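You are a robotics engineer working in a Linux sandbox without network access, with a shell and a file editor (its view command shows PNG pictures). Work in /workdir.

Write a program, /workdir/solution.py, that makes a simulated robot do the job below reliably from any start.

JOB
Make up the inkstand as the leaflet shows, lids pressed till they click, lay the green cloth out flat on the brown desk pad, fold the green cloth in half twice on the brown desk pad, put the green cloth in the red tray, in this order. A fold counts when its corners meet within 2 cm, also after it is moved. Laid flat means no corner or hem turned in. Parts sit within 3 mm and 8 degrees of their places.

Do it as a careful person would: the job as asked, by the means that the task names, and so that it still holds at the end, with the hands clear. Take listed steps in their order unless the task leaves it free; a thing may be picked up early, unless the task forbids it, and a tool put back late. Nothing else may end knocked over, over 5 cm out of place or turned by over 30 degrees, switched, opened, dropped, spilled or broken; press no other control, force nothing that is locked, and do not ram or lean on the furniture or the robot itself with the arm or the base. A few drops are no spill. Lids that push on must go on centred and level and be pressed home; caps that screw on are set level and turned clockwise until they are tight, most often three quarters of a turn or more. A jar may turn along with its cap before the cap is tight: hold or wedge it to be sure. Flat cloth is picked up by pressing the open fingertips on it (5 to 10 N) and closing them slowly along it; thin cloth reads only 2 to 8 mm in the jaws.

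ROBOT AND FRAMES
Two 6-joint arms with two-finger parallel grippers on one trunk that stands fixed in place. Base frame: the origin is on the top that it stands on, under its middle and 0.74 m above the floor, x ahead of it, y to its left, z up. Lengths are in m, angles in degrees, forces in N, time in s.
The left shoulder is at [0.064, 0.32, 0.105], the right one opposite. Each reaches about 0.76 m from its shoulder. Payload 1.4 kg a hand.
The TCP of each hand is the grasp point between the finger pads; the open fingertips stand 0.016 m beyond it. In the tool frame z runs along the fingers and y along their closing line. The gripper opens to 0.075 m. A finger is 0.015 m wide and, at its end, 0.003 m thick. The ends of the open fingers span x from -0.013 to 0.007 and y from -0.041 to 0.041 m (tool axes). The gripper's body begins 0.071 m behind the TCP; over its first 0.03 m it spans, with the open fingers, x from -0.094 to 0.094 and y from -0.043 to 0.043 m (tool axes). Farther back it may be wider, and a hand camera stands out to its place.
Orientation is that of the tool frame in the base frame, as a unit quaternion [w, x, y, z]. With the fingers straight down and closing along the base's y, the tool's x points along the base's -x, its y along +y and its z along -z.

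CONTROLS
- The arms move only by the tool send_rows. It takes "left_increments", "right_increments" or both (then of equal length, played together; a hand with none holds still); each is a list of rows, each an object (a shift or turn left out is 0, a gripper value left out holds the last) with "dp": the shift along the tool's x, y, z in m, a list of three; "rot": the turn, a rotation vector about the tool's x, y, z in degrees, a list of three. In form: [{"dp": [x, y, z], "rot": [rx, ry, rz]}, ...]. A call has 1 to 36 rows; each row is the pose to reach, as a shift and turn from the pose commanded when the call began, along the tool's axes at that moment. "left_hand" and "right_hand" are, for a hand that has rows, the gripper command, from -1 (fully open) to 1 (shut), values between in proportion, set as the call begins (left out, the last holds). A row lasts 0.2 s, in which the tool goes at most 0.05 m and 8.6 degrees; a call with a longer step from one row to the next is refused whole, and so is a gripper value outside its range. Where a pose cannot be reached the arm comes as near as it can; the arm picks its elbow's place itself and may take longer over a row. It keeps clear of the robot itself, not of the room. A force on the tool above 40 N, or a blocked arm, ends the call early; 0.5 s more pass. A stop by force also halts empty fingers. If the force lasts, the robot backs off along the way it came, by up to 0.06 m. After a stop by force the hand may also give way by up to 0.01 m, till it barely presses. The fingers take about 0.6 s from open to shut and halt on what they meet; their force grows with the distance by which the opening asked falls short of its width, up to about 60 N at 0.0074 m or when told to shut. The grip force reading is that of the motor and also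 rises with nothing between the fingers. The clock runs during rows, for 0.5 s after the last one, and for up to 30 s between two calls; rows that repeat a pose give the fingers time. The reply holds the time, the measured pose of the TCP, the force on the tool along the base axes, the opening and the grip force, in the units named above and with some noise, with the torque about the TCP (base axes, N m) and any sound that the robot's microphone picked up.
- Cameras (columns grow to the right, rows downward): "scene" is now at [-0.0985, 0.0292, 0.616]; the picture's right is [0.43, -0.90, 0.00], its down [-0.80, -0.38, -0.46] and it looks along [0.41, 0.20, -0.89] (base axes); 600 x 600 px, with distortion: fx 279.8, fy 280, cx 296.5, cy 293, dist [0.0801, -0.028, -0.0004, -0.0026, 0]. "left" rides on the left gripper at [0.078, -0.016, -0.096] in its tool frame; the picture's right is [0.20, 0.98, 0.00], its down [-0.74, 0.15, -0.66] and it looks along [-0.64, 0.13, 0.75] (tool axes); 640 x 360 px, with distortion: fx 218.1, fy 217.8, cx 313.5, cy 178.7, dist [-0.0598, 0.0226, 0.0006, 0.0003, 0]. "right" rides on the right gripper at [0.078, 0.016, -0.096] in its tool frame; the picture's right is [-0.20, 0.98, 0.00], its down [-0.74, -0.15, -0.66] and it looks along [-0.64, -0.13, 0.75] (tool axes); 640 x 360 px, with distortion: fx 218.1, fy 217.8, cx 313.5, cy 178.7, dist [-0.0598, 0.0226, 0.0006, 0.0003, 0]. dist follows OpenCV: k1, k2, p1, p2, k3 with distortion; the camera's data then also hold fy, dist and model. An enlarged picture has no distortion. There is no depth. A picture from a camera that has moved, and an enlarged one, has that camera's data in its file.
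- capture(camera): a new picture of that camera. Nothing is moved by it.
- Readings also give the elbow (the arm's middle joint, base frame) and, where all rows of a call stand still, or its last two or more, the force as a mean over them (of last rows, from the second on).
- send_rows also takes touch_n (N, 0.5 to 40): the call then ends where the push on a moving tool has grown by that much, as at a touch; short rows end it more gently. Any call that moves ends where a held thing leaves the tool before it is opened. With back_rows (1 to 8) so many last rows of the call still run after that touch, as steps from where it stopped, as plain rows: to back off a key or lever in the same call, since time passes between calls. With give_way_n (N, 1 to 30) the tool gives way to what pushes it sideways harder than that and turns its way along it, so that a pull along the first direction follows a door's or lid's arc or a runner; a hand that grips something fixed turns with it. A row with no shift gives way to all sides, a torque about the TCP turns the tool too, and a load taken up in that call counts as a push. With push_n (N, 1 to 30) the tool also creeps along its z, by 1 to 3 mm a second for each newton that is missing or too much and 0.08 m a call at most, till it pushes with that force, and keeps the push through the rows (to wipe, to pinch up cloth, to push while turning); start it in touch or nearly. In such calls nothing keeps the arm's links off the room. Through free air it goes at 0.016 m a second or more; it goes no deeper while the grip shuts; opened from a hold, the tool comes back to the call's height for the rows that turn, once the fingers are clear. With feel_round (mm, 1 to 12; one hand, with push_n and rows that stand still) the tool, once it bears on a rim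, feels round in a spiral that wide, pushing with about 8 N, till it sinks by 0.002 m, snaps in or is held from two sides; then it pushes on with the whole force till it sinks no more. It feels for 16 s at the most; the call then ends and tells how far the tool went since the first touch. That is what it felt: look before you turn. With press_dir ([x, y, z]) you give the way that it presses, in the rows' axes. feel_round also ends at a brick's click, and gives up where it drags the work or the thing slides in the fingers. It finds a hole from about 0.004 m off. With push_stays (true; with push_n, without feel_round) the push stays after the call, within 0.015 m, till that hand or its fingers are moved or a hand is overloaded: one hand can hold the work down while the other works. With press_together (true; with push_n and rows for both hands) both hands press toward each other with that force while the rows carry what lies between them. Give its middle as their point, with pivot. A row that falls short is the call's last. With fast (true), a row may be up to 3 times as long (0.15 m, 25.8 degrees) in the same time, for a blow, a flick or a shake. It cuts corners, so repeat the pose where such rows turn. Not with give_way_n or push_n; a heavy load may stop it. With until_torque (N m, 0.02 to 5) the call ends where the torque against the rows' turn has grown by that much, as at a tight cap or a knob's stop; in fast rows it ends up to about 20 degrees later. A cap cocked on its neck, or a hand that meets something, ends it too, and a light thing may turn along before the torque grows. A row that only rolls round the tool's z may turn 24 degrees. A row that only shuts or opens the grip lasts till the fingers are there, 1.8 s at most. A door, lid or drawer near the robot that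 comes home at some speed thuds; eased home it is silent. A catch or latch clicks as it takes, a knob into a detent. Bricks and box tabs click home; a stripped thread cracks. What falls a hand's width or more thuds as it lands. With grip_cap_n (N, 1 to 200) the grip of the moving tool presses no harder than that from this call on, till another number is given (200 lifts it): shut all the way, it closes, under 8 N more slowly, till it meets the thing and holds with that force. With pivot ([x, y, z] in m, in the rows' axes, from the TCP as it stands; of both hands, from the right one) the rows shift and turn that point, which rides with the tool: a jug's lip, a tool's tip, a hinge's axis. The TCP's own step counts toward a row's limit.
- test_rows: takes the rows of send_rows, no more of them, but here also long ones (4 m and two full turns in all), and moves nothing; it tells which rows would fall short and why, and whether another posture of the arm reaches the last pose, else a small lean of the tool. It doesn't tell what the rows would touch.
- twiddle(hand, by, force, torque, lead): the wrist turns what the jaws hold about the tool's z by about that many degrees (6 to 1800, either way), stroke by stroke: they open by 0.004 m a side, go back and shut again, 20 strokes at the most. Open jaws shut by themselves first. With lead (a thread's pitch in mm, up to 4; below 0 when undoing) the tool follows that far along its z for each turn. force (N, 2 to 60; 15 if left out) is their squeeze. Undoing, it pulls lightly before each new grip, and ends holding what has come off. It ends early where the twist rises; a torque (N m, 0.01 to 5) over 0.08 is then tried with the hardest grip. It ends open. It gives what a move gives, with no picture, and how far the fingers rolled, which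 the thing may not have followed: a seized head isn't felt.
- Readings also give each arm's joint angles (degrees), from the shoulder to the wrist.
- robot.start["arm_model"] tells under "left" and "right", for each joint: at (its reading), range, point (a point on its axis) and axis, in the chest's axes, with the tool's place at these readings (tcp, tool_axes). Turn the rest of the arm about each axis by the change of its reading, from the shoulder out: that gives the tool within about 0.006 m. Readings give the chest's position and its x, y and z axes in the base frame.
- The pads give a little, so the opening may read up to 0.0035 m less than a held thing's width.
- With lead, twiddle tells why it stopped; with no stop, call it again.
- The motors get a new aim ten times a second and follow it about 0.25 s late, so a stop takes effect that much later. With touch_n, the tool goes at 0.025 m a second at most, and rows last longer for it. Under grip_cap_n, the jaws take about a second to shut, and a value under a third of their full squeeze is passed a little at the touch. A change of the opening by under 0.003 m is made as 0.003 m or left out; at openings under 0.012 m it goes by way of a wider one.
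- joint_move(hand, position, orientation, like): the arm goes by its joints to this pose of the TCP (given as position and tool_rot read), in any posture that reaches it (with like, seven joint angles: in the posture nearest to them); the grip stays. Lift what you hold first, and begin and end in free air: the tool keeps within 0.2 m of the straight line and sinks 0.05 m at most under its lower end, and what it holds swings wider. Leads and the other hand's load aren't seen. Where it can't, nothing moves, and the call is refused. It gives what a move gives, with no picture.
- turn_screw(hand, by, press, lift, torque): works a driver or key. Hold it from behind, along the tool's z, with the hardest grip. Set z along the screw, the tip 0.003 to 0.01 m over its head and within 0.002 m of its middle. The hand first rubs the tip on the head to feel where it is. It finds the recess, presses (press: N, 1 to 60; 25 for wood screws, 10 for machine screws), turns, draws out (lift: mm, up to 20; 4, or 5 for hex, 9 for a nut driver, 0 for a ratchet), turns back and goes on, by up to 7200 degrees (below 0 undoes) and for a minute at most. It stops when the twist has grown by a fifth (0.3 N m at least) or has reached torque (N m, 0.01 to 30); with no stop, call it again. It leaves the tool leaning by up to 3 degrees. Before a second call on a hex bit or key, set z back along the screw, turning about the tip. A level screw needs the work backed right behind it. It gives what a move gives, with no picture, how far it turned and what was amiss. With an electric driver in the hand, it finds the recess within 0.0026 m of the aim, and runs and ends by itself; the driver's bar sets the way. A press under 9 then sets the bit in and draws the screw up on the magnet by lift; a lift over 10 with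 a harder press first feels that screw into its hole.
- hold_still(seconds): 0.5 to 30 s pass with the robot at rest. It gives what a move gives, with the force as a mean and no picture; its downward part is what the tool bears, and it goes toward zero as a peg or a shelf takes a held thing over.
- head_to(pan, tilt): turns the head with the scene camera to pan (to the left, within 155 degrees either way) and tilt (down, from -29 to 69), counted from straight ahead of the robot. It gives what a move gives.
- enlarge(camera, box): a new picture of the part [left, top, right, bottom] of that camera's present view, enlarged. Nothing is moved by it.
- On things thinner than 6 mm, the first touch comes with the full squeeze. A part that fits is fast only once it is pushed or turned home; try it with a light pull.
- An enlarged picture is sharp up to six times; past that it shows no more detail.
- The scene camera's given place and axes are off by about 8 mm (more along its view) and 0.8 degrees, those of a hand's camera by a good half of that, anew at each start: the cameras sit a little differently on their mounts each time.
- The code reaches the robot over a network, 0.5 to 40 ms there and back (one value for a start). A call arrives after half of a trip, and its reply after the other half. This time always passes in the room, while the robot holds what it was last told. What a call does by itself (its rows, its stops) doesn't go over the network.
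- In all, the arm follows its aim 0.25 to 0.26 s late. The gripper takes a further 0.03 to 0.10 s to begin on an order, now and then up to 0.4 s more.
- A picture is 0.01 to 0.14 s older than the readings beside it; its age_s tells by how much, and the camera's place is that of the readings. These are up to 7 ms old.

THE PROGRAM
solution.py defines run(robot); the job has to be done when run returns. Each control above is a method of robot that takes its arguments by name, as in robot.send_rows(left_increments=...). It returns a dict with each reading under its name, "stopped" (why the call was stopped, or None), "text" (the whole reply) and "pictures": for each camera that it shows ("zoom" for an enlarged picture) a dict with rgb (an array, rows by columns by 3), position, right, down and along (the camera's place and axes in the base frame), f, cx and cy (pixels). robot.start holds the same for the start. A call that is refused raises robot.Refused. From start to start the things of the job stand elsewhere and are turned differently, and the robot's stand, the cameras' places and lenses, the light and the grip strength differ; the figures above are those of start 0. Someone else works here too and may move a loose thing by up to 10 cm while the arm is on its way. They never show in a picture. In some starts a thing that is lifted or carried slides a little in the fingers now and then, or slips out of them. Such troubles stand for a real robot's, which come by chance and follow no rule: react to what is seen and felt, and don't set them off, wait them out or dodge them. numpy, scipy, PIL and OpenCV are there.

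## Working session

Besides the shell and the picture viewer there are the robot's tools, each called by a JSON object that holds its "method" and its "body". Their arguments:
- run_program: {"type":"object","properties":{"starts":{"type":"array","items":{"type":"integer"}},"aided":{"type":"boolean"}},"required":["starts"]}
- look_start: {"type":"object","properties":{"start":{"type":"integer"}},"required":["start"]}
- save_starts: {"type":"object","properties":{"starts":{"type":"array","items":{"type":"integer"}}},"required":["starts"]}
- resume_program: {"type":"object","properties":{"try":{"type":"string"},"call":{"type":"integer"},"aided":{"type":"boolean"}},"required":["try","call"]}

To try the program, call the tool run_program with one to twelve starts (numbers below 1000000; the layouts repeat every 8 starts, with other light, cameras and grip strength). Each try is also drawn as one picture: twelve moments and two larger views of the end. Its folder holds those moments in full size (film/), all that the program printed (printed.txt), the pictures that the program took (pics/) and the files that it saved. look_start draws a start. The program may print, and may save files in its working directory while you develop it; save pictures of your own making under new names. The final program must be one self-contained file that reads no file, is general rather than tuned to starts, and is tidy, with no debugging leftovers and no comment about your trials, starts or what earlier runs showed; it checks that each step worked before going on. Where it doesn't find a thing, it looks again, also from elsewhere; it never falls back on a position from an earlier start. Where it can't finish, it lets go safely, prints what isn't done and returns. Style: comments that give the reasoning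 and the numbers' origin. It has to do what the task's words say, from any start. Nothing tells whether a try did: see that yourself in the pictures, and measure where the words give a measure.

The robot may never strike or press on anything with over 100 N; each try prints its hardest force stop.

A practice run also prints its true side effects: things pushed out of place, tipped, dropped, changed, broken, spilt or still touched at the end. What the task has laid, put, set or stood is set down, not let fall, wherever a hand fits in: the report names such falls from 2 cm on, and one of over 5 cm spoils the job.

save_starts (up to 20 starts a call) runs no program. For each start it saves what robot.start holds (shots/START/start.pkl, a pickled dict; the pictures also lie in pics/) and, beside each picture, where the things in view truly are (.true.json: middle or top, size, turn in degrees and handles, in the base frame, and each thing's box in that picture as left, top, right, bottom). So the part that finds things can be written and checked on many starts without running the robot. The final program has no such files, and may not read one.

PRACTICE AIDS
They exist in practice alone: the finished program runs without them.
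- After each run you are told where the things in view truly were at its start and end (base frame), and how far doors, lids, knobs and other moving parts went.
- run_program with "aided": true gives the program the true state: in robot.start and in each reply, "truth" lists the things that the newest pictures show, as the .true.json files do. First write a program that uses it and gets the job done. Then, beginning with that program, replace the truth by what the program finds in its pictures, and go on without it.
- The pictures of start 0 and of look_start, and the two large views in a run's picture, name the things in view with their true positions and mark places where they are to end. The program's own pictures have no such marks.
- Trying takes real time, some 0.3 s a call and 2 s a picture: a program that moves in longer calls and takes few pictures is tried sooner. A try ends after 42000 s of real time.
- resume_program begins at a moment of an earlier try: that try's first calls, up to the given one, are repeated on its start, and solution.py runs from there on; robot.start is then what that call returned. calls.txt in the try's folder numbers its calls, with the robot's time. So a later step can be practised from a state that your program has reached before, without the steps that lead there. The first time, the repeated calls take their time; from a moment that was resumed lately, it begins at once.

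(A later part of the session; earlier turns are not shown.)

```bash
cd /workdir && cat src/d_cal.py src/f_ink.py
```

```text
# ------------------------------------------------------------ calibration

DESK = Plan((-0.10, -0.42), (0.50, 0.82), 0.004)  # all of the desk that lies before the arms
GAZE = (30, 60)  # pan and tilt of the head that show it
PAD_SIDE = 0.42
PAD_OUTLINE = polygon(rectangle(0, 0, 0.0003, PAD_SIDE, PAD_SIDE), 70)
BROWN = np.array([1.0, -0.6, -0.4])  # the pad against the grey desk, in logarithms of red, green, blue


def find_fingertips(shown, gone, local):
    """Pixels of the two open fingertips: what is dark in one picture and not in the other."""
    a, b = (blur(view.rgb[..., 0], 0.8) ** 2 + 1 for view in (shown, gone))
    b *= np.median(a / b)
    dark = a < 0.35 * b
    if dark.sum() < 500:
        return None
    cover = cv2.resize((b - a) / np.maximum(b - np.median(a[dark]), 900), None, fx=3, fy=3, interpolation=cv2.INTER_CUBIC)
    labels, count = ndimage.label(ndimage.binary_opening(cover > 0.5, iterations=3))
    if count < 2:
        return None
    tips = []
    for label in 1 + np.argsort(np.bincount(labels.ravel())[1:])[-2:]:
        rays = local.rays((np.argwhere(labels == label)[:, ::-1] + 0.5) / 3 - 0.5)
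        points = local.p - rays * (local.p[0] / rays[:, :1])  # on the plane of the two fingers
        end = points[:, 2].max()
        tips.append([0.0, points[points[:, 2] > end - 0.0015, 1].mean(), end])
    tips = np.array(sorted(tips, key=lambda tip: tip[1]))
    plausible = abs(tips[0, 2] - tips[1, 2]) < 0.003 and 0.055 < tips[1, 1] - tips[0, 1] < 0.125
    return local.project(tips) if plausible else None


def learn_fingertips(arm):
    """Tie the hand's camera to its fingers. The hand must be open over a bright, plain ground."""
    around = np.array([[x, y, z] for x in (-0.004, 0.016) for y in (-0.052, 0.052) for z in (0.0, 0.03)])
    arm.grip(FULL_OPENING)
    shown = arm.look(around)
    arm.grip(0.004)
    gone = arm.look(around)
    arm.grip(FULL_OPENING)
    pixels = find_fingertips(shown, gone, arm.from_tool(shown))
    if pixels is None:
        return False
    # Where a finger's outline ends, measured against cameras calibrated by turning the wrist.
    tips = np.array([[0.0056, s * (shown.width / 2 + 0.00155), TIP] for s in (-1, 1)])
    arm.rig.model.observe(arm.unknowns[1:], lambda x: (arm.from_tool(shown, x).project(tips) - pixels).ravel() / 0.5)
    return True


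def pad_alone(view, where, hidden):
    """A copy of a view with only the pad left on bare desk, and the mask of what hides its edge.

    The wooden rims of desk and trays have the pad's tint, only stronger, and would catch the outline.
    """
    hue = hues(view)
    inner = view.project(placed(at(Plan((-0.2, -0.2), (0.2, 0.2), 0.005).xy, 0.0), where))
    inner = inner[view.inside(inner) & (sample(hidden, inner) == 0)]
    if len(inner) < 100:
        return view, np.ones_like(hidden)
    pad = opened((length(hue - commonest(sample(hue, inner), 0.04)) < 0.08) & (hidden == 0), 2.5)
    labels = ndimage.label(pad)[0]
    pad &= np.isin(labels, labels[opened(pad, 6)])
    ring = grown(pad, 8) & ~grown(pad, 3) & (view.rgb[..., 1] > np.median(view.rgb[pad, 1]))
    desk = length(hue - commonest(hue[ring], 0.04)) < 0.12
    on_edge = opened(~pad & ~desk, 2.5) & grown(pad, 3)
    alone = copy.copy(view)
    alone.rgb = np.where(grown(pad, 5)[..., None], view.rgb, np.median(view.rgb[ring & desk], 0))
    return alone, np.maximum(hidden, grown(on_edge, 4))


def learn_from(arm, poses, name, outline, tint, strong):
    """Fit the arm's errors to its views, from these poses, of a thing of known shape; returns how many served.

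    The clearest view is taken in first, which leaves the doubtful ones less play to settle on a wrong edge.
    """
    model, sights, used = arm.rig.model, [], 0
    for pose in poses:
        if arm.ease(pose) > 0.2:
            arm.go(*pose)
            view, play = arm.look(), 'play %d' % len(model.slots)
            model.add(play, 0.0, PLAY_SD)
            hidden = np.maximum(arm.fingers_in(view), behind(view, np.r_[FOOT_PLATE, POLE], 0.015))
            sights.append((arm.unknowns + [play, name], *(pad_alone(view, model[name], hidden) if name == 'pad' else (view, hidden))))

    def fitted(names, view, hidden):
        return EdgeFit(view, lambda x: arm.camera(view, x).project(placed(outline, x[27:])), *model.belief(names), tint, hidden, strong)

    for sight in sorted(sights, key=lambda sight: -fitted(*sight).clarity):
        fit = fitted(*sight)
        DEBUG_FIT('learn ' + name, fit)
        if fit.count >= 40 and fit.share > 0.45 and fit.surprise < 10 * fit.share:
            model.observe(sight[0], lambda x, fit=fit: fit.misfit(x) / 0.5)
            used += 1
    return used


def learn_pad(rig):
    """Find the desk pad from the head and fit the head camera to its square."""
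    where, score = locate(rig.look(), PAD_OUTLINE, 0.0, BROWN, 0.15, DESK, np.arange(-45, 45, 1.5))
    if score < 0.25:
        return False
    view = rig.look(placed(rectangle(0, 0, 0, PAD_SIDE, PAD_SIDE), where), 12)
    sd = [0.015, 0.015, 2.0]
    shown, hidden = pad_alone(view, where, np.zeros(view.rgb.shape[:2], np.float32))
    fit = EdgeFit(shown, lambda x: rig.head_camera(view, x).project(placed(PAD_OUTLINE, x[9:])),
                  np.r_[np.zeros(9), where], np.diag(np.r_[HEAD_CAMERA_SD, sd] ** 2), BROWN, hidden, 0.15)
    DEBUG_FIT('pad %.2f' % score, fit)
    if fit.share < 0.5:
        return False
    rig.model.add('pad', fit.x[9:], sd)
    rig.model.observe(['head camera', 'pad'], lambda x: fit.misfit(x) / 0.5)
    return True


TRAY_OUTLINE = polygon(rectangle(0, 0, 0, 0.218, 0.218), 40)  # as much of its red floor as the rim leaves in view
TRAY_RIM = np.c_[polygon(rectangle(0, 0, 0.012, 0.233, 0.233), 18)[:, 0], np.full(72, 0.010)]
# Poses (x, y from the pad's middle, z, yaw, pitch, roll) that show a hand the pad's edges with all joints turned.
PAD_VIEWS = {'left': [(0.13, 0.06, 0.13, -85, 0, 0), (-0.02, -0.11, 0.15, -100, 10, 0), (0.11, -0.09, 0.14, -45, 5, 0),
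                      (0.16, 0.04, 0.09, 0, 0, -45), (0.11, 0.09, 0.16, 30, 0, 0)],
             'right': [(0.13, -0.18, 0.12, 85, 15, 0), (0.0, -0.25, 0.15, 120, 5, 0), (0.13, -0.26, 0.10, 140, 0, -15),
                       (0.12, -0.15, 0.22, 60, 30, 0), (0.14, -0.05, 0.12, 60, 30, 0), (0.15, -0.13, 0.09, 0, 0, 45),
                       (0.08, -0.17, 0.14, 10, 5, 15)]}
ASIDE = {'left': ([0.31, 0.44, 0.20], 25.0), 'right': ([0.36, -0.25, 0.16], 10.0)}  # out of the head's sight of the pad


def find_tray(rig):
    """The place of the red tray, whose rim the hands keep clear of from then on."""
    for pan in (None, 0, -30):
        if pan is not None:
            rig.turn_head(pan, GAZE[1])
        where, score = locate(rig.look(), TRAY_OUTLINE, 0.013, np.array([0.6, -1.0, 0.4]), 0.3, DESK, np.arange(-45, 45, 2.0))
        LOG('tray', where, score, TRUTH.get('red tray', [{}])[0].get('centre'))
        if score > 0.3:
            break
    else:
        raise Trouble('the red tray is not to be found')
    if pan is not None:
        rig.turn_head(*GAZE)
    rig.obstacles['tray'] = carried(TRAY_RIM, pose_of(where))
    return where


def find_brink(rig):
    """The x of the desk's front edge, where its bright rim gives way to the floor."""
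    pad = rig.model['pad']
    plan = Plan(pad[:2] + [PAD_SIDE / 2 + 0.01, -0.17], pad[:2] + [PAD_SIDE / 2 + 0.10, 0.15], 0.0005)
    light = np.median(plan.picture(rig.look(at(plan.xy, 0.0)), 0.0)[0][..., 0], axis=1) ** 2
    return plan.xy[ndimage.gaussian_filter1d(light, 2, order=1).argmin(), 0, 0]


def step_aside(rig, arms=None):
    for arm in arms or (rig.right, rig.left):
        if length(arm.tips - ASIDE[arm.side][0]) > 0.01:
            arm.go(*arm.lean(*ASIDE[arm.side]))


def beside_pad(rig, height):
    """Balls that fill the front of the desk to the left of the pad, where the parts tray stands."""
    plan = Plan((0.04, PAD_SIDE / 2 + 0.035), (0.21, 0.50), 0.04)
    spots = placed(at(plan.xy.reshape(-1, 2), height - 0.035), rig.model['pad'])
    return np.c_[spots, np.full(len(spots), 0.035)]


def calibrate_arm(arm, heap):
    """Show the hand its fingertips over bare spots of the pad, and then the pad from many sides."""
    pad = arm.rig.model['pad']
    spots = [placed([x, -MIRROR[arm.side] * y, 0.035], pad) for y in (0.11, 0.15, 0.05) for x in (0.14, 0.07, 0.0)]
    for spot in sorted(spots, key=lambda spot: -min(length(heap.rim - spot[:2]).min(), 0.08))[:3]:
        arm.go(*arm.lean(spot, arm.outward(spot)))
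        if learn_fingertips(arm):
            break
        LOG('no fingertips')
    else:
        raise Trouble('the %s camera does not see its fingers' % arm.side)
    poses = [(placed([x, y, z], pad), down(*angles)) for x, y, z, *angles in PAD_VIEWS[arm.side]]
    used = learn_from(arm, poses, 'pad', PAD_OUTLINE, BROWN, 0.15)
    step_aside(arm.rig, [arm])
    if used < 3:
        raise Trouble('the %s camera does not see the pad' % arm.side)


def calibrate(rig):
    """The readings are off by up to 2 cm and 6 degrees; the pad's square serves to find out by how much."""
    for pan in (0, 15, -15):
        rig.turn_head(GAZE[0] + pan, GAZE[1])
        if learn_pad(rig):
            break
    else:
        raise Trouble('the desk pad is not to be found')
    rig.obstacles['parts tray'] = beside_pad(rig, 0.135)  # as high as a pen stands
    rig.left.move(*rig.left.raised(rig.left.goal, max(0, 0.19 - rig.left.tips[2])))
    step_aside(rig)
    find_tray(rig)
    heap = Patch(rig)
    rig.obstacles['heap'] = np.array([[*heap.middle, 0.0, 0.09]])
    for arm in (rig.right, rig.left):
        calibrate_arm(arm, heap)
    del rig.obstacles['heap']


# ------------------------------------------------------- inkstand: shapes

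# All sizes were measured in calibrated pictures. The base's x runs along it, its rail is at +y.
BASE_TOP, BASE_SIZE = 0.024, (0.236, 0.080)
BASE_OUTLINE = np.concatenate(
    [segment([-0.118, -0.04, BASE_TOP], [0.118, -0.04, BASE_TOP], 60), arc(0, 0, BASE_TOP, 0.0128, 24, 0, -360),
     segment([0.118, -0.04, BASE_TOP], [0.118, 0.02, BASE_TOP], 16),
     segment([-0.118, 0.02, BASE_TOP], [-0.118, -0.04, BASE_TOP], 16)]
    + [polygon(rectangle(x, 0, BASE_TOP, 0.0396, 0.0396)[::-1], 10) for x in (-0.048, 0.048)]
    + [arc(x, 0, BASE_TOP, 0.0108, 24, 0, -360) for x in (-0.098, 0.098)])
BASE_BALLS = np.concatenate([chain([-0.10, y, 0.02, 0.025], [0.10, y, 0.02, 0.025], 8) for y in (-0.02, 0.02)])
PALE_WOOD = np.array([0.8, 0.7, -0.5])  # brighter and yellower than both the holes and the desk
HOLE_FLOOR, TRAY_FLOOR = 0.012, 0.005
WORK = Plan((0.0, 0.28), (0.44, 0.80), 0.002)  # the desk beside the left arm
# What sets a part off from its ground, as weights for the logarithms of red, green and blue.
TINTS = {'red': [1.0, -0.6, -0.4], 'blue': [-1.0, 0.1, 0.9], 'gold': [0.5, 0.5, -1.0],
         'copper': [1.0, -0.5, -0.5], 'steel': [0.0] * 3, 'glossy': [0.0] * 3}


def colours(view):
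    """How surely each pixel has each colour; the ramps lie between the hues measured on the things."""
    hue, bright = hues(view, 0.8), np.log(blur(view.rgb.max(-1), 0.8) + 3)
    grey = (length(hue) < 0.4) & (bright > np.median(bright))
    a, b = np.moveaxis(hue - (commonest(hue[grey], 0.04) if grey.any() else 0), -1, 0)
    bright -= np.percentile(bright, 70)

    def ramp(value, start, end):
        return np.clip((value - start) / (end - start), 0, 1).astype(np.float32)

    lit = ramp(bright, -1.7, -1.3)
    return {'red': ramp(a + b, 0.15, 0.35) * ramp(a, 0.15, 0.3) * lit, 'blue': ramp(b - a, 0.2, 0.35) * lit,
            'gold': ramp(-b - a, 0.25, 0.45) * lit, 'copper': ramp(a, 0.35, 0.48) * ramp(a + b, 0.45, 0.25) * lit,
            'dark': ramp(bright, -0.5, -1.0), 'steel': ramp(np.hypot(a, b), 0.35, 0.2) * ramp(bright, -0.6, -0.2)}


class Part:
    """A part of the inkstand: its shape (in mm), where it is and where it belongs.

    slot is its place along the base; host is the part that it goes on or in, if not the base.
    """

    def __init__(self, kind, colour, slot, host=None):
        self.kind, self.slot, self.host = kind, slot, host
        self.name = '%s %s' % (colour, kind)
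        self.where, self.seated = None, False
        self.entry, self.home = BASE_TOP, HOLE_FLOOR  # heights of its foot on entering and when home
        self.edges = []  # inner edges that show besides its outline
        # Each sign is a colour, whether it must or must not show, and the points where.
        if kind == 'inkwell':
            self.width, self.height, self.grasp = 0.038, 0.043, 0.017
            self.body = np.r_[rectangle(0, 0, 0, 0.0374, 0.0374), rectangle(0, 0, 0.0338, 0.0374, 0.0374)]
            self.edges = [('glossy', lathe((9.75, 34), (9.75, 41.3))), ('glossy', lathe((6.9, 43.1)))]
            self.signs = [(colour, 1, lathe((16, 4), (16, 30))), (colour, 0, lathe((5, 41))), (colour, 0, lathe((42, 17)))]
        elif kind == 'lid':
            self.width, self.height, self.grasp = 0.028, 0.019, 0.0035
            self.body = lathe((13.9, 0), (13.9, 14.3), (11, 16.6), (6, 18.3), (1, 19))
            self.signs = [(colour, 1, lathe((11, 3), (11, 13), (4, 10))), (colour, 0, lathe((24, 9)))]
            self.entry, self.home = HOLE_FLOOR + 0.043, HOLE_FLOOR + 0.034
        elif kind == 'socket':
            self.width, self.height, self.grasp = 0.020, 0.034, 0.017
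            self.body = lathe((9.4, 0), (10, 3), (10, 34))
            self.edges = [('glossy', lathe((10, 34))), ('glossy', lathe((6, 34)))]
            self.signs = [(colour, 1, lathe((8.2, 34))), ('dark', 1, lathe((4, 34)))]
        elif kind == 'shaker':
            self.width, self.height, self.grasp = 0.024, 0.045, 0.021
            self.body = lathe((11.4, 0), (11.9, 2), (11.9, 40), (8.4, 44.8))
            self.signs = [(colour, 1, lathe((9, 4), (9, 22), (8, 40))), (colour, 0, lathe((22, 22)))]
        else:
            self.width, self.height, self.grasp = 0.012, 0.122, 0.062
            self.body = lathe((5.2, 26), (6, 45), (6, 95), (3.6, 119), (1.5, 121.6))
            self.signs = [(colour, 1, lathe((3, 45), (3, 70), (3, 95), (1, 115))), (colour, 0, lathe((16, 55), (14, 100)))]
            self.entry, self.home = HOLE_FLOOR + 0.034, HOLE_FLOOR + 0.006
        self.edges = [(colour, self.body)] + self.edges

    def balls(self, where=(0, 0, 0)):
        radius = min(self.width / 2, 0.009)
        spots = rectangle(0, 0, 0, *[self.width - 2 * radius] * 2) * (1.1 if self.kind == 'inkwell' else 0.75)
        levels = np.linspace(radius, self.height - radius, 2 + int(self.height / 0.02))
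        return np.c_[placed(np.concatenate([at(spots, z) for z in levels]), where), np.full(4 * len(levels), radius)]

    def likeness(self, view, shades, spots):
        """From 0 to 1, how much the picture looks as if the part stood on each of these spots."""
        score = 1.0
        for colour, wanted, points in self.signs:
            uv = view.project(spots[..., None, :] + points[::6])
            share = sample(shades[colour], uv) * view.inside(uv)
            score = score * (share.mean(-1) ** 2 if wanted else 1 - share.mean(-1))
        return score

    def fit(self, view, hidden, where, sd, frame=(np.zeros(3), np.eye(3))):
        """Lay the part's edges on a picture, starting from a place that is given in some frame."""
        def pixels(points, x):
            return view.project(placed(points, x) @ frame[1].T + frame[0])

        outline = np.concatenate([contour(body, pixels(body, where), 48) for _, body in self.edges])
        tints = np.repeat([TINTS[colour] for colour, _ in self.edges], 48, 0)
        return EdgeFit(view, lambda x: pixels(outline, x), where, np.diag(np.square(sd)), tints, hidden, 0.3)

    def sightings(self, view, hidden):
        """Fits of parts like this one that stand in a picture; where it is expected, less proof will do."""
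        shades = {colour: shade * (1 - hidden) for colour, shade in colours(view).items()}
        score, found = blur(self.likeness(view, shades, at(WORK.xy, TRAY_FLOOR)), 0.7), []
        square, lean = self.kind == 'inkwell', 2.5 if self.kind == 'pen' else 0.01  # pens have play in their holes
        sd = np.array([0.002, 0.002, 10 if square else 0.01, 0.0002, lean, lean])
        for _ in range(3):
            spot, sure = WORK.xy[np.unravel_index(score.argmax(), score.shape)], score.max()
            if sure < 0.08:
                break
            score[length(WORK.xy - spot) < 0.025] = 0
            fit = max((self.fit(view, hidden, [*spot, yaw, TRAY_FLOOR, 0, 0], sd)
                       for yaw in ((0, 30, 60) if square else (0,))), key=lambda fit: fit.count)
            fit = self.fit(view, hidden, fit.x, sd * 0.5)
            expected = self.where is not None and length(self.where[:2] - fit.x[:2]) < 0.01
            if fit.share + sure < 1.0: LOG('   sight', self.name, fit.x[:3], 'sure %.2f share %.2f' % (sure, fit.share), expected, ERR(self, fit.x))
            if fit.share + sure > (0.6 if expected else 0.9) and fit.found.mean() > (0.35 if expected else 0.5):
                found.append(fit)
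        return found
```

```bash
cd /workdir && cat src/g_ink.py
```

```text
# ----------------------------------------------------- inkstand: assembly

# Places (x, y, yaw) from which the hand looks over the desk, as high as it gets with its fingers down.
LOOKOUTS = [(0.33, 0.54, 0), (0.25, 0.55, 0), (0.10, 0.55, 0), (0.30, 0.56, 90), (0.28, 0.44, 90),
            (0.15, 0.68, 10), (0.12, 0.50, 90), (0.33, 0.42, -30), (0.25, 0.65, 45)]
LOOKOUT_HEIGHT = 0.17


def leaflet_parts():
    """The parts in the leaflet's order. With the rail behind, it has blue on the left and red on the right."""
    wells = [Part('inkwell', 'red', 0.048), Part('inkwell', 'blue', -0.048)]
    sockets = [Part('socket', 'steel', 0.098), Part('socket', 'steel', -0.098)]
    lids = [Part('lid', 'gold', well.slot, well) for well in wells]
    pens = [Part('pen', colour, socket.slot, socket) for colour, socket in zip(('red', 'blue'), sockets)]
    return wells + lids + sockets + [Part('shaker', 'copper', 0.0)] + pens


class Inkstand:
    """Makes up the inkstand with the left arm, the only one that reaches it."""

    def __init__(self, rig):
        self.rig, self.arm, self.parts = rig, rig.left, leaflet_parts()
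        self.base = self.carried = None

    def note(self, part, where):
        part.where = where
        self.rig.obstacles.pop(part, None)
        if where is not None:
            self.rig.obstacles[part] = part.balls(where)

    def note_base(self, where):
        self.base = where
        for part in self.parts:
            if part.seated:
                self.note(part, self.seat(part, part.home))

    def seat(self, part, z):
        return np.r_[placed([part.slot, 0, 0], self.base)[:2], self.base[2], z, 0, 0]

    def bulk(self):
        """Points around the carried part, in the tool's axes."""
        part = self.carried
        return np.r_[at(part.body, 0), part.body, [[0, 0, part.height]]] @ self.held[1].T + self.held[0]

    def behind_hand(self, view):
        hidden = self.arm.fingers_in(view)
        if self.carried:
            hidden = np.maximum(hidden, grown(silhouette(self.arm.from_tool(view), self.bulk()), 4))
        return hidden

    def behind_seated(self, view, base):
        hidden = self.behind_hand(view)
        for part in self.parts:
            if part.seated and base is not None:
                cover = placed(placed(part.body, (part.slot, 0, 0, part.home)), base)
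                hidden = np.maximum(hidden, grown(silhouette(view, np.r_[cover, at(cover, BASE_TOP)]), 4))
        return hidden

    def fit_base(self, view, where, sd):
        hidden = self.behind_seated(view, where)
        return EdgeFit(view, lambda x: view.project(placed(BASE_OUTLINE, x)), np.r_[where[:3], 0, 0, 0],
                       np.diag(np.square([sd, sd, sd * 400, 0.0007, 0.25, 0.25])), PALE_WOOD, hidden, 0.25)

    def sight_base(self, view):
        where, score = locate(view, BASE_OUTLINE, BASE_TOP, PALE_WOOD, 0.25, WORK, np.arange(0, 360, 2.0))
        fit = max((self.fit_base(view, where + [0, 0, flip], 0.002) for flip in (0, 180)), key=lambda fit: fit.count)
        DEBUG_FIT('base %.2f' % score, fit)
        if fit.count > 80 and fit.share > 0.75:
            self.note_base(fit.x)

    def sight_parts(self, view, name):
        """Note where the loose parts of this name stand; returns those that the picture shows."""
        loose, seen = [part for part in self.parts if part.name == name and not part.seated], []
        for fit in loose[0].sightings(view, self.behind_seated(view, self.base)):
            on_base = self.base is not None and (
                np.abs((fit.x[:2] - self.base[:2]) @ rot('z', self.base[2])[:2, :2]) < np.divide(BASE_SIZE, 2) + 0.008).all()
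            if loose and not on_base:
                part = min(loose, key=lambda part: 0.015 if part.where is None else length(part.where[:2] - fit.x[:2]))
                self.note(part, fit.x)
                loose.remove(part)
                seen.append(part)
        return seen

    def survey(self, wanted=()):
        """Look around until the base and the wanted parts are found."""
        for lookout in LOOKOUTS + [None]:
            missing = sorted({part.name for part in wanted if part.where is None})
            if not missing and self.base is not None:
                return
            if lookout is None:
                raise Trouble('the %s is not to be found' % (missing + ['base'])[0])
            self.arm.go(*self.arm.raised((at(lookout, 0.0), down(lookout[2])), LOOKOUT_HEIGHT),
                        opening=None if self.carried else FULL_OPENING)
            view = self.arm.look()
            if self.base is None:
                self.sight_base(view)
            for name in missing:
                self.sight_parts(view, name)
            if len(wanted) == 1: SAVE('survey', view.rgb); LOG('survey', lookout, TRUE(wanted[0]))

    def gripping(self, part, where, yaw, pitch, rise=0.0):
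        """The hand's pose on a part, with the lower corners of its fingers at the part's grasp height."""
        R = down(yaw, pitch)
        low = min((R @ [x, 0, TIP])[2] for x in (HEEL, TOE))
        spot = placed([0, 0, part.grasp], where)
        return at(spot - R @ [-0.001, 0, 0.008], spot[2] - low + rise), R

    def plan(self, part):
        """The hand's pitch and its yaws at the tray and at the base that leave the most room at both."""
        arm, seat, opening = self.arm, self.seat(part, part.home), part.width + 0.016
        hidden = {key: self.rig.obstacles.pop(key) for key in (part, part.host) if key in self.rig.obstacles}

        def comfort(where, yaw, pitch):
            ease = min(arm.ease(self.gripping(part, where, yaw, pitch, rise), None, opening) for rise in (0, 0.025, 0.05))
            return min(ease, 1.5) - (wrap(yaw - arm.outward(where)) / 200) ** 2 - (pitch / 35) ** 2

        options = []
        for pitch in range(-15, 36, 5):
            if part.kind == 'inkwell':
                twist = wrap(seat[2] - part.where[2], 90)
                pairs = [(yaw, yaw + twist) for yaw in part.where[2] + np.arange(0, 360, 90)]
            else:
                pairs = [[max(arm.outward(where) + np.arange(-100, 101, 10), key=lambda yaw: comfort(where, yaw, pitch))
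                          for where in (part.where, seat)]]
            options += [(min(comfort(part.where, a, pitch), comfort(seat, b, pitch)), pitch, a, b) for a, b in pairs]
        self.rig.obstacles.update(hidden)
        LOG('plan', part.name, np.round(max(options), 2))
        if max(options)[0] < -0.5:
            raise Trouble('the hand cannot get at the %s' % part.name)
        return max(options)[1:]

    def grasp(self, part, where, yaw):
        """Come down on a part, grip it and lift it."""
        arm = self.arm
        above = arm.line(*self.gripping(part, where, yaw, self.pitch, 0.03), 0.015)
        arm.follow(above + arm.line(*self.gripping(part, where, yaw, self.pitch), 0.005, above[-1]))
        arm.grip(0.0, 6, grip_cap_n=58)
        self.note(part, None)
        LOG('picked', part.name, arm.width, ERR(part, where))
        if not -0.0045 < arm.width - part.width < 0.002:  # the pads give by up to 3.5 mm
            raise Trouble('the fingers have missed the %s' % part.name)
        # The part's frame in the tool's axes, turned so that its x runs along the fingers' faces.
        (p, R), (foot, axes) = arm.pose, pose_of(where)
        lean = np.degrees(axes[:2, 2] @ toward(yaw))  # across the fingers they have set it upright
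        self.carried, self.held = part, (R.T @ (foot - p) * [1, 0, 1], R.T @ rot('z', yaw) @ rot('y', lean))
        arm.load = carried(part.balls(), self.held)
        self.rise()

    def rise(self):
        self.rig.travel({self.arm: [self.arm.raised(self.arm.goal, rise) for rise in (0.04, 0.072)]}, 0.015)

    def release(self, part):
        arm = self.arm
        self.carried, arm.load = None, arm.load[:0]
        for _ in range(3):
            with contextlib.suppress(Trouble):  # a stop by force halts the fingers as well
                arm.follow([(arm.goal[0] + UP * 0.002, arm.goal[1])] * 4, part.width + 0.012, rest=0)
                break
        self.rise()

    def pick(self, part):
        """Fetch a loose part. It may have been moved meanwhile, so it is sighted again from just above."""
        arm = self.arm
        for _ in range(4):
            self.survey([part])
            before, (self.pitch, yaw, self.yaw) = part.where, self.plan(part)
            arm.go(*arm.raised(self.gripping(part, before, yaw, self.pitch), 0.072), opening=part.width + 0.016)
            view = arm.look()
            if part not in self.sight_parts(view, part.name):
                SAVE('unseen', view.rgb); LOG('unseen', TRUE(part))
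                self.note(part, None)
            elif length(part.where[:2] - before[:2]) < 0.008:
                self.origin, self.first_yaw = part.where, yaw + wrap(part.where[2] - before[2], 90)
                return self.grasp(part, self.origin, self.first_yaw)
        raise Trouble('the %s is not where it was seen' % part.name)

    def bearing(self, part, foot):
        """The hand's pose that holds the part upright with its foot at this point."""
        yaw = self.base[2] + 90 * round((self.yaw - self.base[2]) / 90) if part.kind == 'inkwell' else self.yaw
        R = rot('z', yaw) @ self.held[1].T
        return foot - R @ self.held[0], R

    def foot(self):
        p, R = self.arm.pose
        return p + R @ self.held[0]

    def measure_held(self, part, view):
        """See how the part sits in the fingers. If it is not as it was gripped, it has slid along them."""
        local, hidden = self.arm.from_tool(view), self.arm.fingers_in(view, 0.001)
        fit, slid = (part.fit(local, hidden, np.zeros(6), sd, self.held) for sd in
                     ([0.0015, 0.0005, 0.5, 0.0015, 0.2, 0.3], [0.003, 0.0005, 0.5, 0.006, 0.2, 3.0]))
        LOG('held', (fit.x * [1000, 1000, 1, 1000, 1, 1]).round(1), '%.2f %.2f' % (fit.share, slid.share), fit.count, slid.count, ERR(part, np.r_[self.foot()[:2], 0, self.foot()[2]]))
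        if slid.count > 1.3 * fit.count and slid.share > 0.6:
            fit = slid
            DEBUG_FIT('slid', fit); LOG('SLID', (fit.x * [1000, 1000, 1, 1000, 1, 1]).round(1))
        if fit.share > 0.5:
            shift, twist = pose_of(fit.x)
            self.held = (self.held[0] + self.held[1] @ shift, self.held[1] @ twist)
        else: DEBUG_FIT('badheld', fit)

    def come_over(self, part):
        """Carry the part to above its seat, making sure that the base is still there."""
        arm = self.arm
        for _ in range(3):
            self.survey()
            arm.go(*arm.raised(self.bearing(part, at(self.seat(part, 0), 0)), 0.08))
            fit = self.fit_base(arm.look(), self.base, 0.002)
            if fit.count >= 20 and fit.share > 0.7:
                return self.note_base(fit.x)
            DEBUG_FIT('nobase', fit)
            self.base = None
        raise Trouble('the base is not where it was seen')

    def take_aim(self, part):
        """Measure the held part and its seat in one picture, so that the arm's errors drop out."""
        arm, (p, R), seat = self.arm, self.arm.pose, self.seat(part, part.entry)
        view = arm.look(np.r_[self.bulk(), (placed(rectangle(0, 0, 0, 0.05, 0.05), seat) - p) @ R], 4)
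        self.measure_held(part, view)
        if part.host:
            fit = part.host.fit(view, self.behind_hand(view), self.seat(part, HOLE_FLOOR),
                                [0.001, 0.001, 0.7, 0.0005, 0.2, 0.2])
            entry = placed([0, 0, part.entry - HOLE_FLOOR], fit.x)
        else:
            fit = self.fit_base(view, self.base, 0.001)
            entry = placed([part.slot, 0, part.entry], fit.x)
        if fit.share < 0.6: DEBUG_FIT('badseat', fit)
        return (entry if fit.share > 0.6 else pose_of(seat)[0]), view.p

    def steer(self, part, points):
        """Lead the part's foot through points, making up for what the joints' friction holds back."""
        extra = np.zeros(3)
        for point in points:
            self.arm.move(*self.bearing(part, point + extra), 0.004, free=False)
            extra[:2] += 0.8 * (point - self.foot())[:2]

    def insert(self, part):
        """Put the carried part into its seat; it counts as in when it has sunk by half of the way."""
        arm, early = self.arm, 0.0
        for _ in range(3):
            arm.move(*self.bearing(part, at(self.seat(part, 0), part.entry + 0.02)), 0.015)
            entry, eye = self.take_aim(part)
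            # One picture leaves open how far off things are. Meeting the rim too early or late tells it.
            aim = entry + early * (eye - entry) / (eye - entry)[2]
            self.steer(part, [aim + rise * UP for rise in (0.010, 0.005, 0.002)])
            press(arm, 8, 7)
            rim, enough = self.foot()[2], aim[2] - (part.entry - part.home) / 2
            LOG('  push', ((self.foot() - aim) * 1000).round(1))
            if rim > enough:
                arm.look(); LOG('  RIM', TRUE(part, True), 'yaw %.0f' % self.yaw)
                try:
                    push(arm, [arm.goal] * 7, 8, feel_round=4)
                except Trouble:  # it also stops on finding the hole
                    if arm.width < part.width / 2:
                        raise
                press(arm, 8, 7)
                LOG('  feel', ((self.foot() - aim) * 1000).round(1))
                enough = rim - (part.entry - part.home) / 2
            if self.foot()[2] < enough:
                return
            early = np.clip(rim - entry[2], -0.003, 0.008)
        raise Trouble('the %s does not go in' % part.name)

    def bear_down(self):
        """Press ever harder until a click is heard, and ease off again."""
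        for force in (16, 23, 30, 30, 4):
            if force < 10 or not self.rig.clicked:
                with contextlib.suppress(Trouble):  # with the joints' friction, 30 N may read as the limit of 40
                    push(self.arm, [self.arm.goal] * 5, force)
                LOG('  bear', force, self.rig.clicked, self.arm.force)

    def click(self, part):
        """Press a lid home: first as it is held, and should the fingers slide, with their tips on its top."""
        arm, top = self.arm, self.foot() + part.height * UP
        self.bear_down()
        self.release(part)
        if not self.rig.clicked:
            R = arm.lean(top, self.yaw)[1]
            arm.move(top + 0.01 * UP - R @ [(TOE + HEEL) / 2, 0, TIP], R, 0.012, opening=0.0)
            press(arm, 8)
            self.bear_down(); LOG('  top', self.rig.clicked, ((arm.tips - top) * 1000).round(1))
            self.rise()

    def place(self, part):
        """Seat the carried part. A lid that has not clicked, or a part that stands askew, is taken up again."""
        arm = self.arm
        for _ in range(3):
            self.come_over(part)
            self.rig.clicked = False
            self.insert(part)
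            where = np.r_[self.foot()[:2], self.base[2], part.home, 0, 0]
            if part.kind == 'lid':
                self.click(part)
                part.seated = self.rig.clicked
            else:
                self.release(part)
                view = arm.look()
                fit = part.fit(view, arm.fingers_in(view), where, [0.0012, 0.0012, 1, 0.003, 1.5, 1.5])
                part.seated = fit.share > 0.38  # of its outline; over 0.5 when it sits right, under 0.3 when it leans
                if fit.share < 0.5: DEBUG_FIT('after', fit)
                LOG('placed', part.name, 'share %.2f z %.4f' % (fit.share, fit.x[3]), fit.x[4:].round(), TRUE(part, True))
            if part.seated:
                return self.note_base(self.base)
            self.grasp(part, where, self.yaw)
        raise Trouble('the %s does not sit right' % part.name)

    def back_off(self, part):
        """After a mishap, stand a part that is still held where it came from, and take the hand up."""
        arm = self.arm
        if self.carried and arm.width > part.width / 2:
            if self.foot()[2] < 0.07:
                self.rise()
            R = rot('z', self.first_yaw) @ self.held[1].T
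            pose = (pose_of(self.origin)[0] + 0.004 * UP - R @ self.held[0], R)
            arm.go(*arm.raised(pose, 0.07))
            arm.move(*pose, 0.012)
            press(arm, 5)
        if arm.tips[2] < 0.09:
            self.release(part)
        self.carried, arm.load = None, arm.load[:0]

    def study_base(self):
        """Refine the arm's model where it matters most, from views (along, z, yaw, pitch) of the base's holes."""
        arm, model = self.arm, self.rig.model
        model.add('base', self.base[:3], [0.005, 0.005, 1.5])
        views = [(0.0, 0.09, -60, 0), (0.02, 0.08, 0, 0), (-0.01, 0.10, 50, 0), (0.08, 0.09, 0, 12)]
        poses = [(placed([along, 0, z], self.base), down(arm.outward(self.base) + yaw, pitch)) for along, z, yaw, pitch in views]
        learn_from(arm, poses, 'base', BASE_OUTLINE, PALE_WOOD, 0.25)
        self.base = np.r_[model['base'], 0, 0, 0]

    def make_up(self):
        self.survey(self.parts)
        del self.rig.obstacles['parts tray']  # each part is now known by itself
        self.study_base()
        for part in self.parts:
            for _ in range(6):
                try:
                    self.pick(part)
                    self.place(part)
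                    break
                except MISHAPS as trouble:
                    SAVE('trouble', self.arm.look().rgb); MARK(self.rig, 'ink%d' % _calls[0], ink=([(p.where, p.seated) for p in self.parts], self.base))
                    LOG('TROUBLE', trouble, WHERE(trouble), self.arm.width, self.arm.tips, TRUE(part))
                    with contextlib.suppress(Trouble):
                        self.back_off(part)
                    if 'not to be found' in str(trouble): break
            else:
                raise Trouble('the %s is not in its place' % part.name)
        self.rig.obstacles['parts tray'] = beside_pad(self.rig, 0.04)
        self.rig.obstacles['base'] = carried(BASE_BALLS, pose_of(self.base))
        step_aside(self.rig)
```

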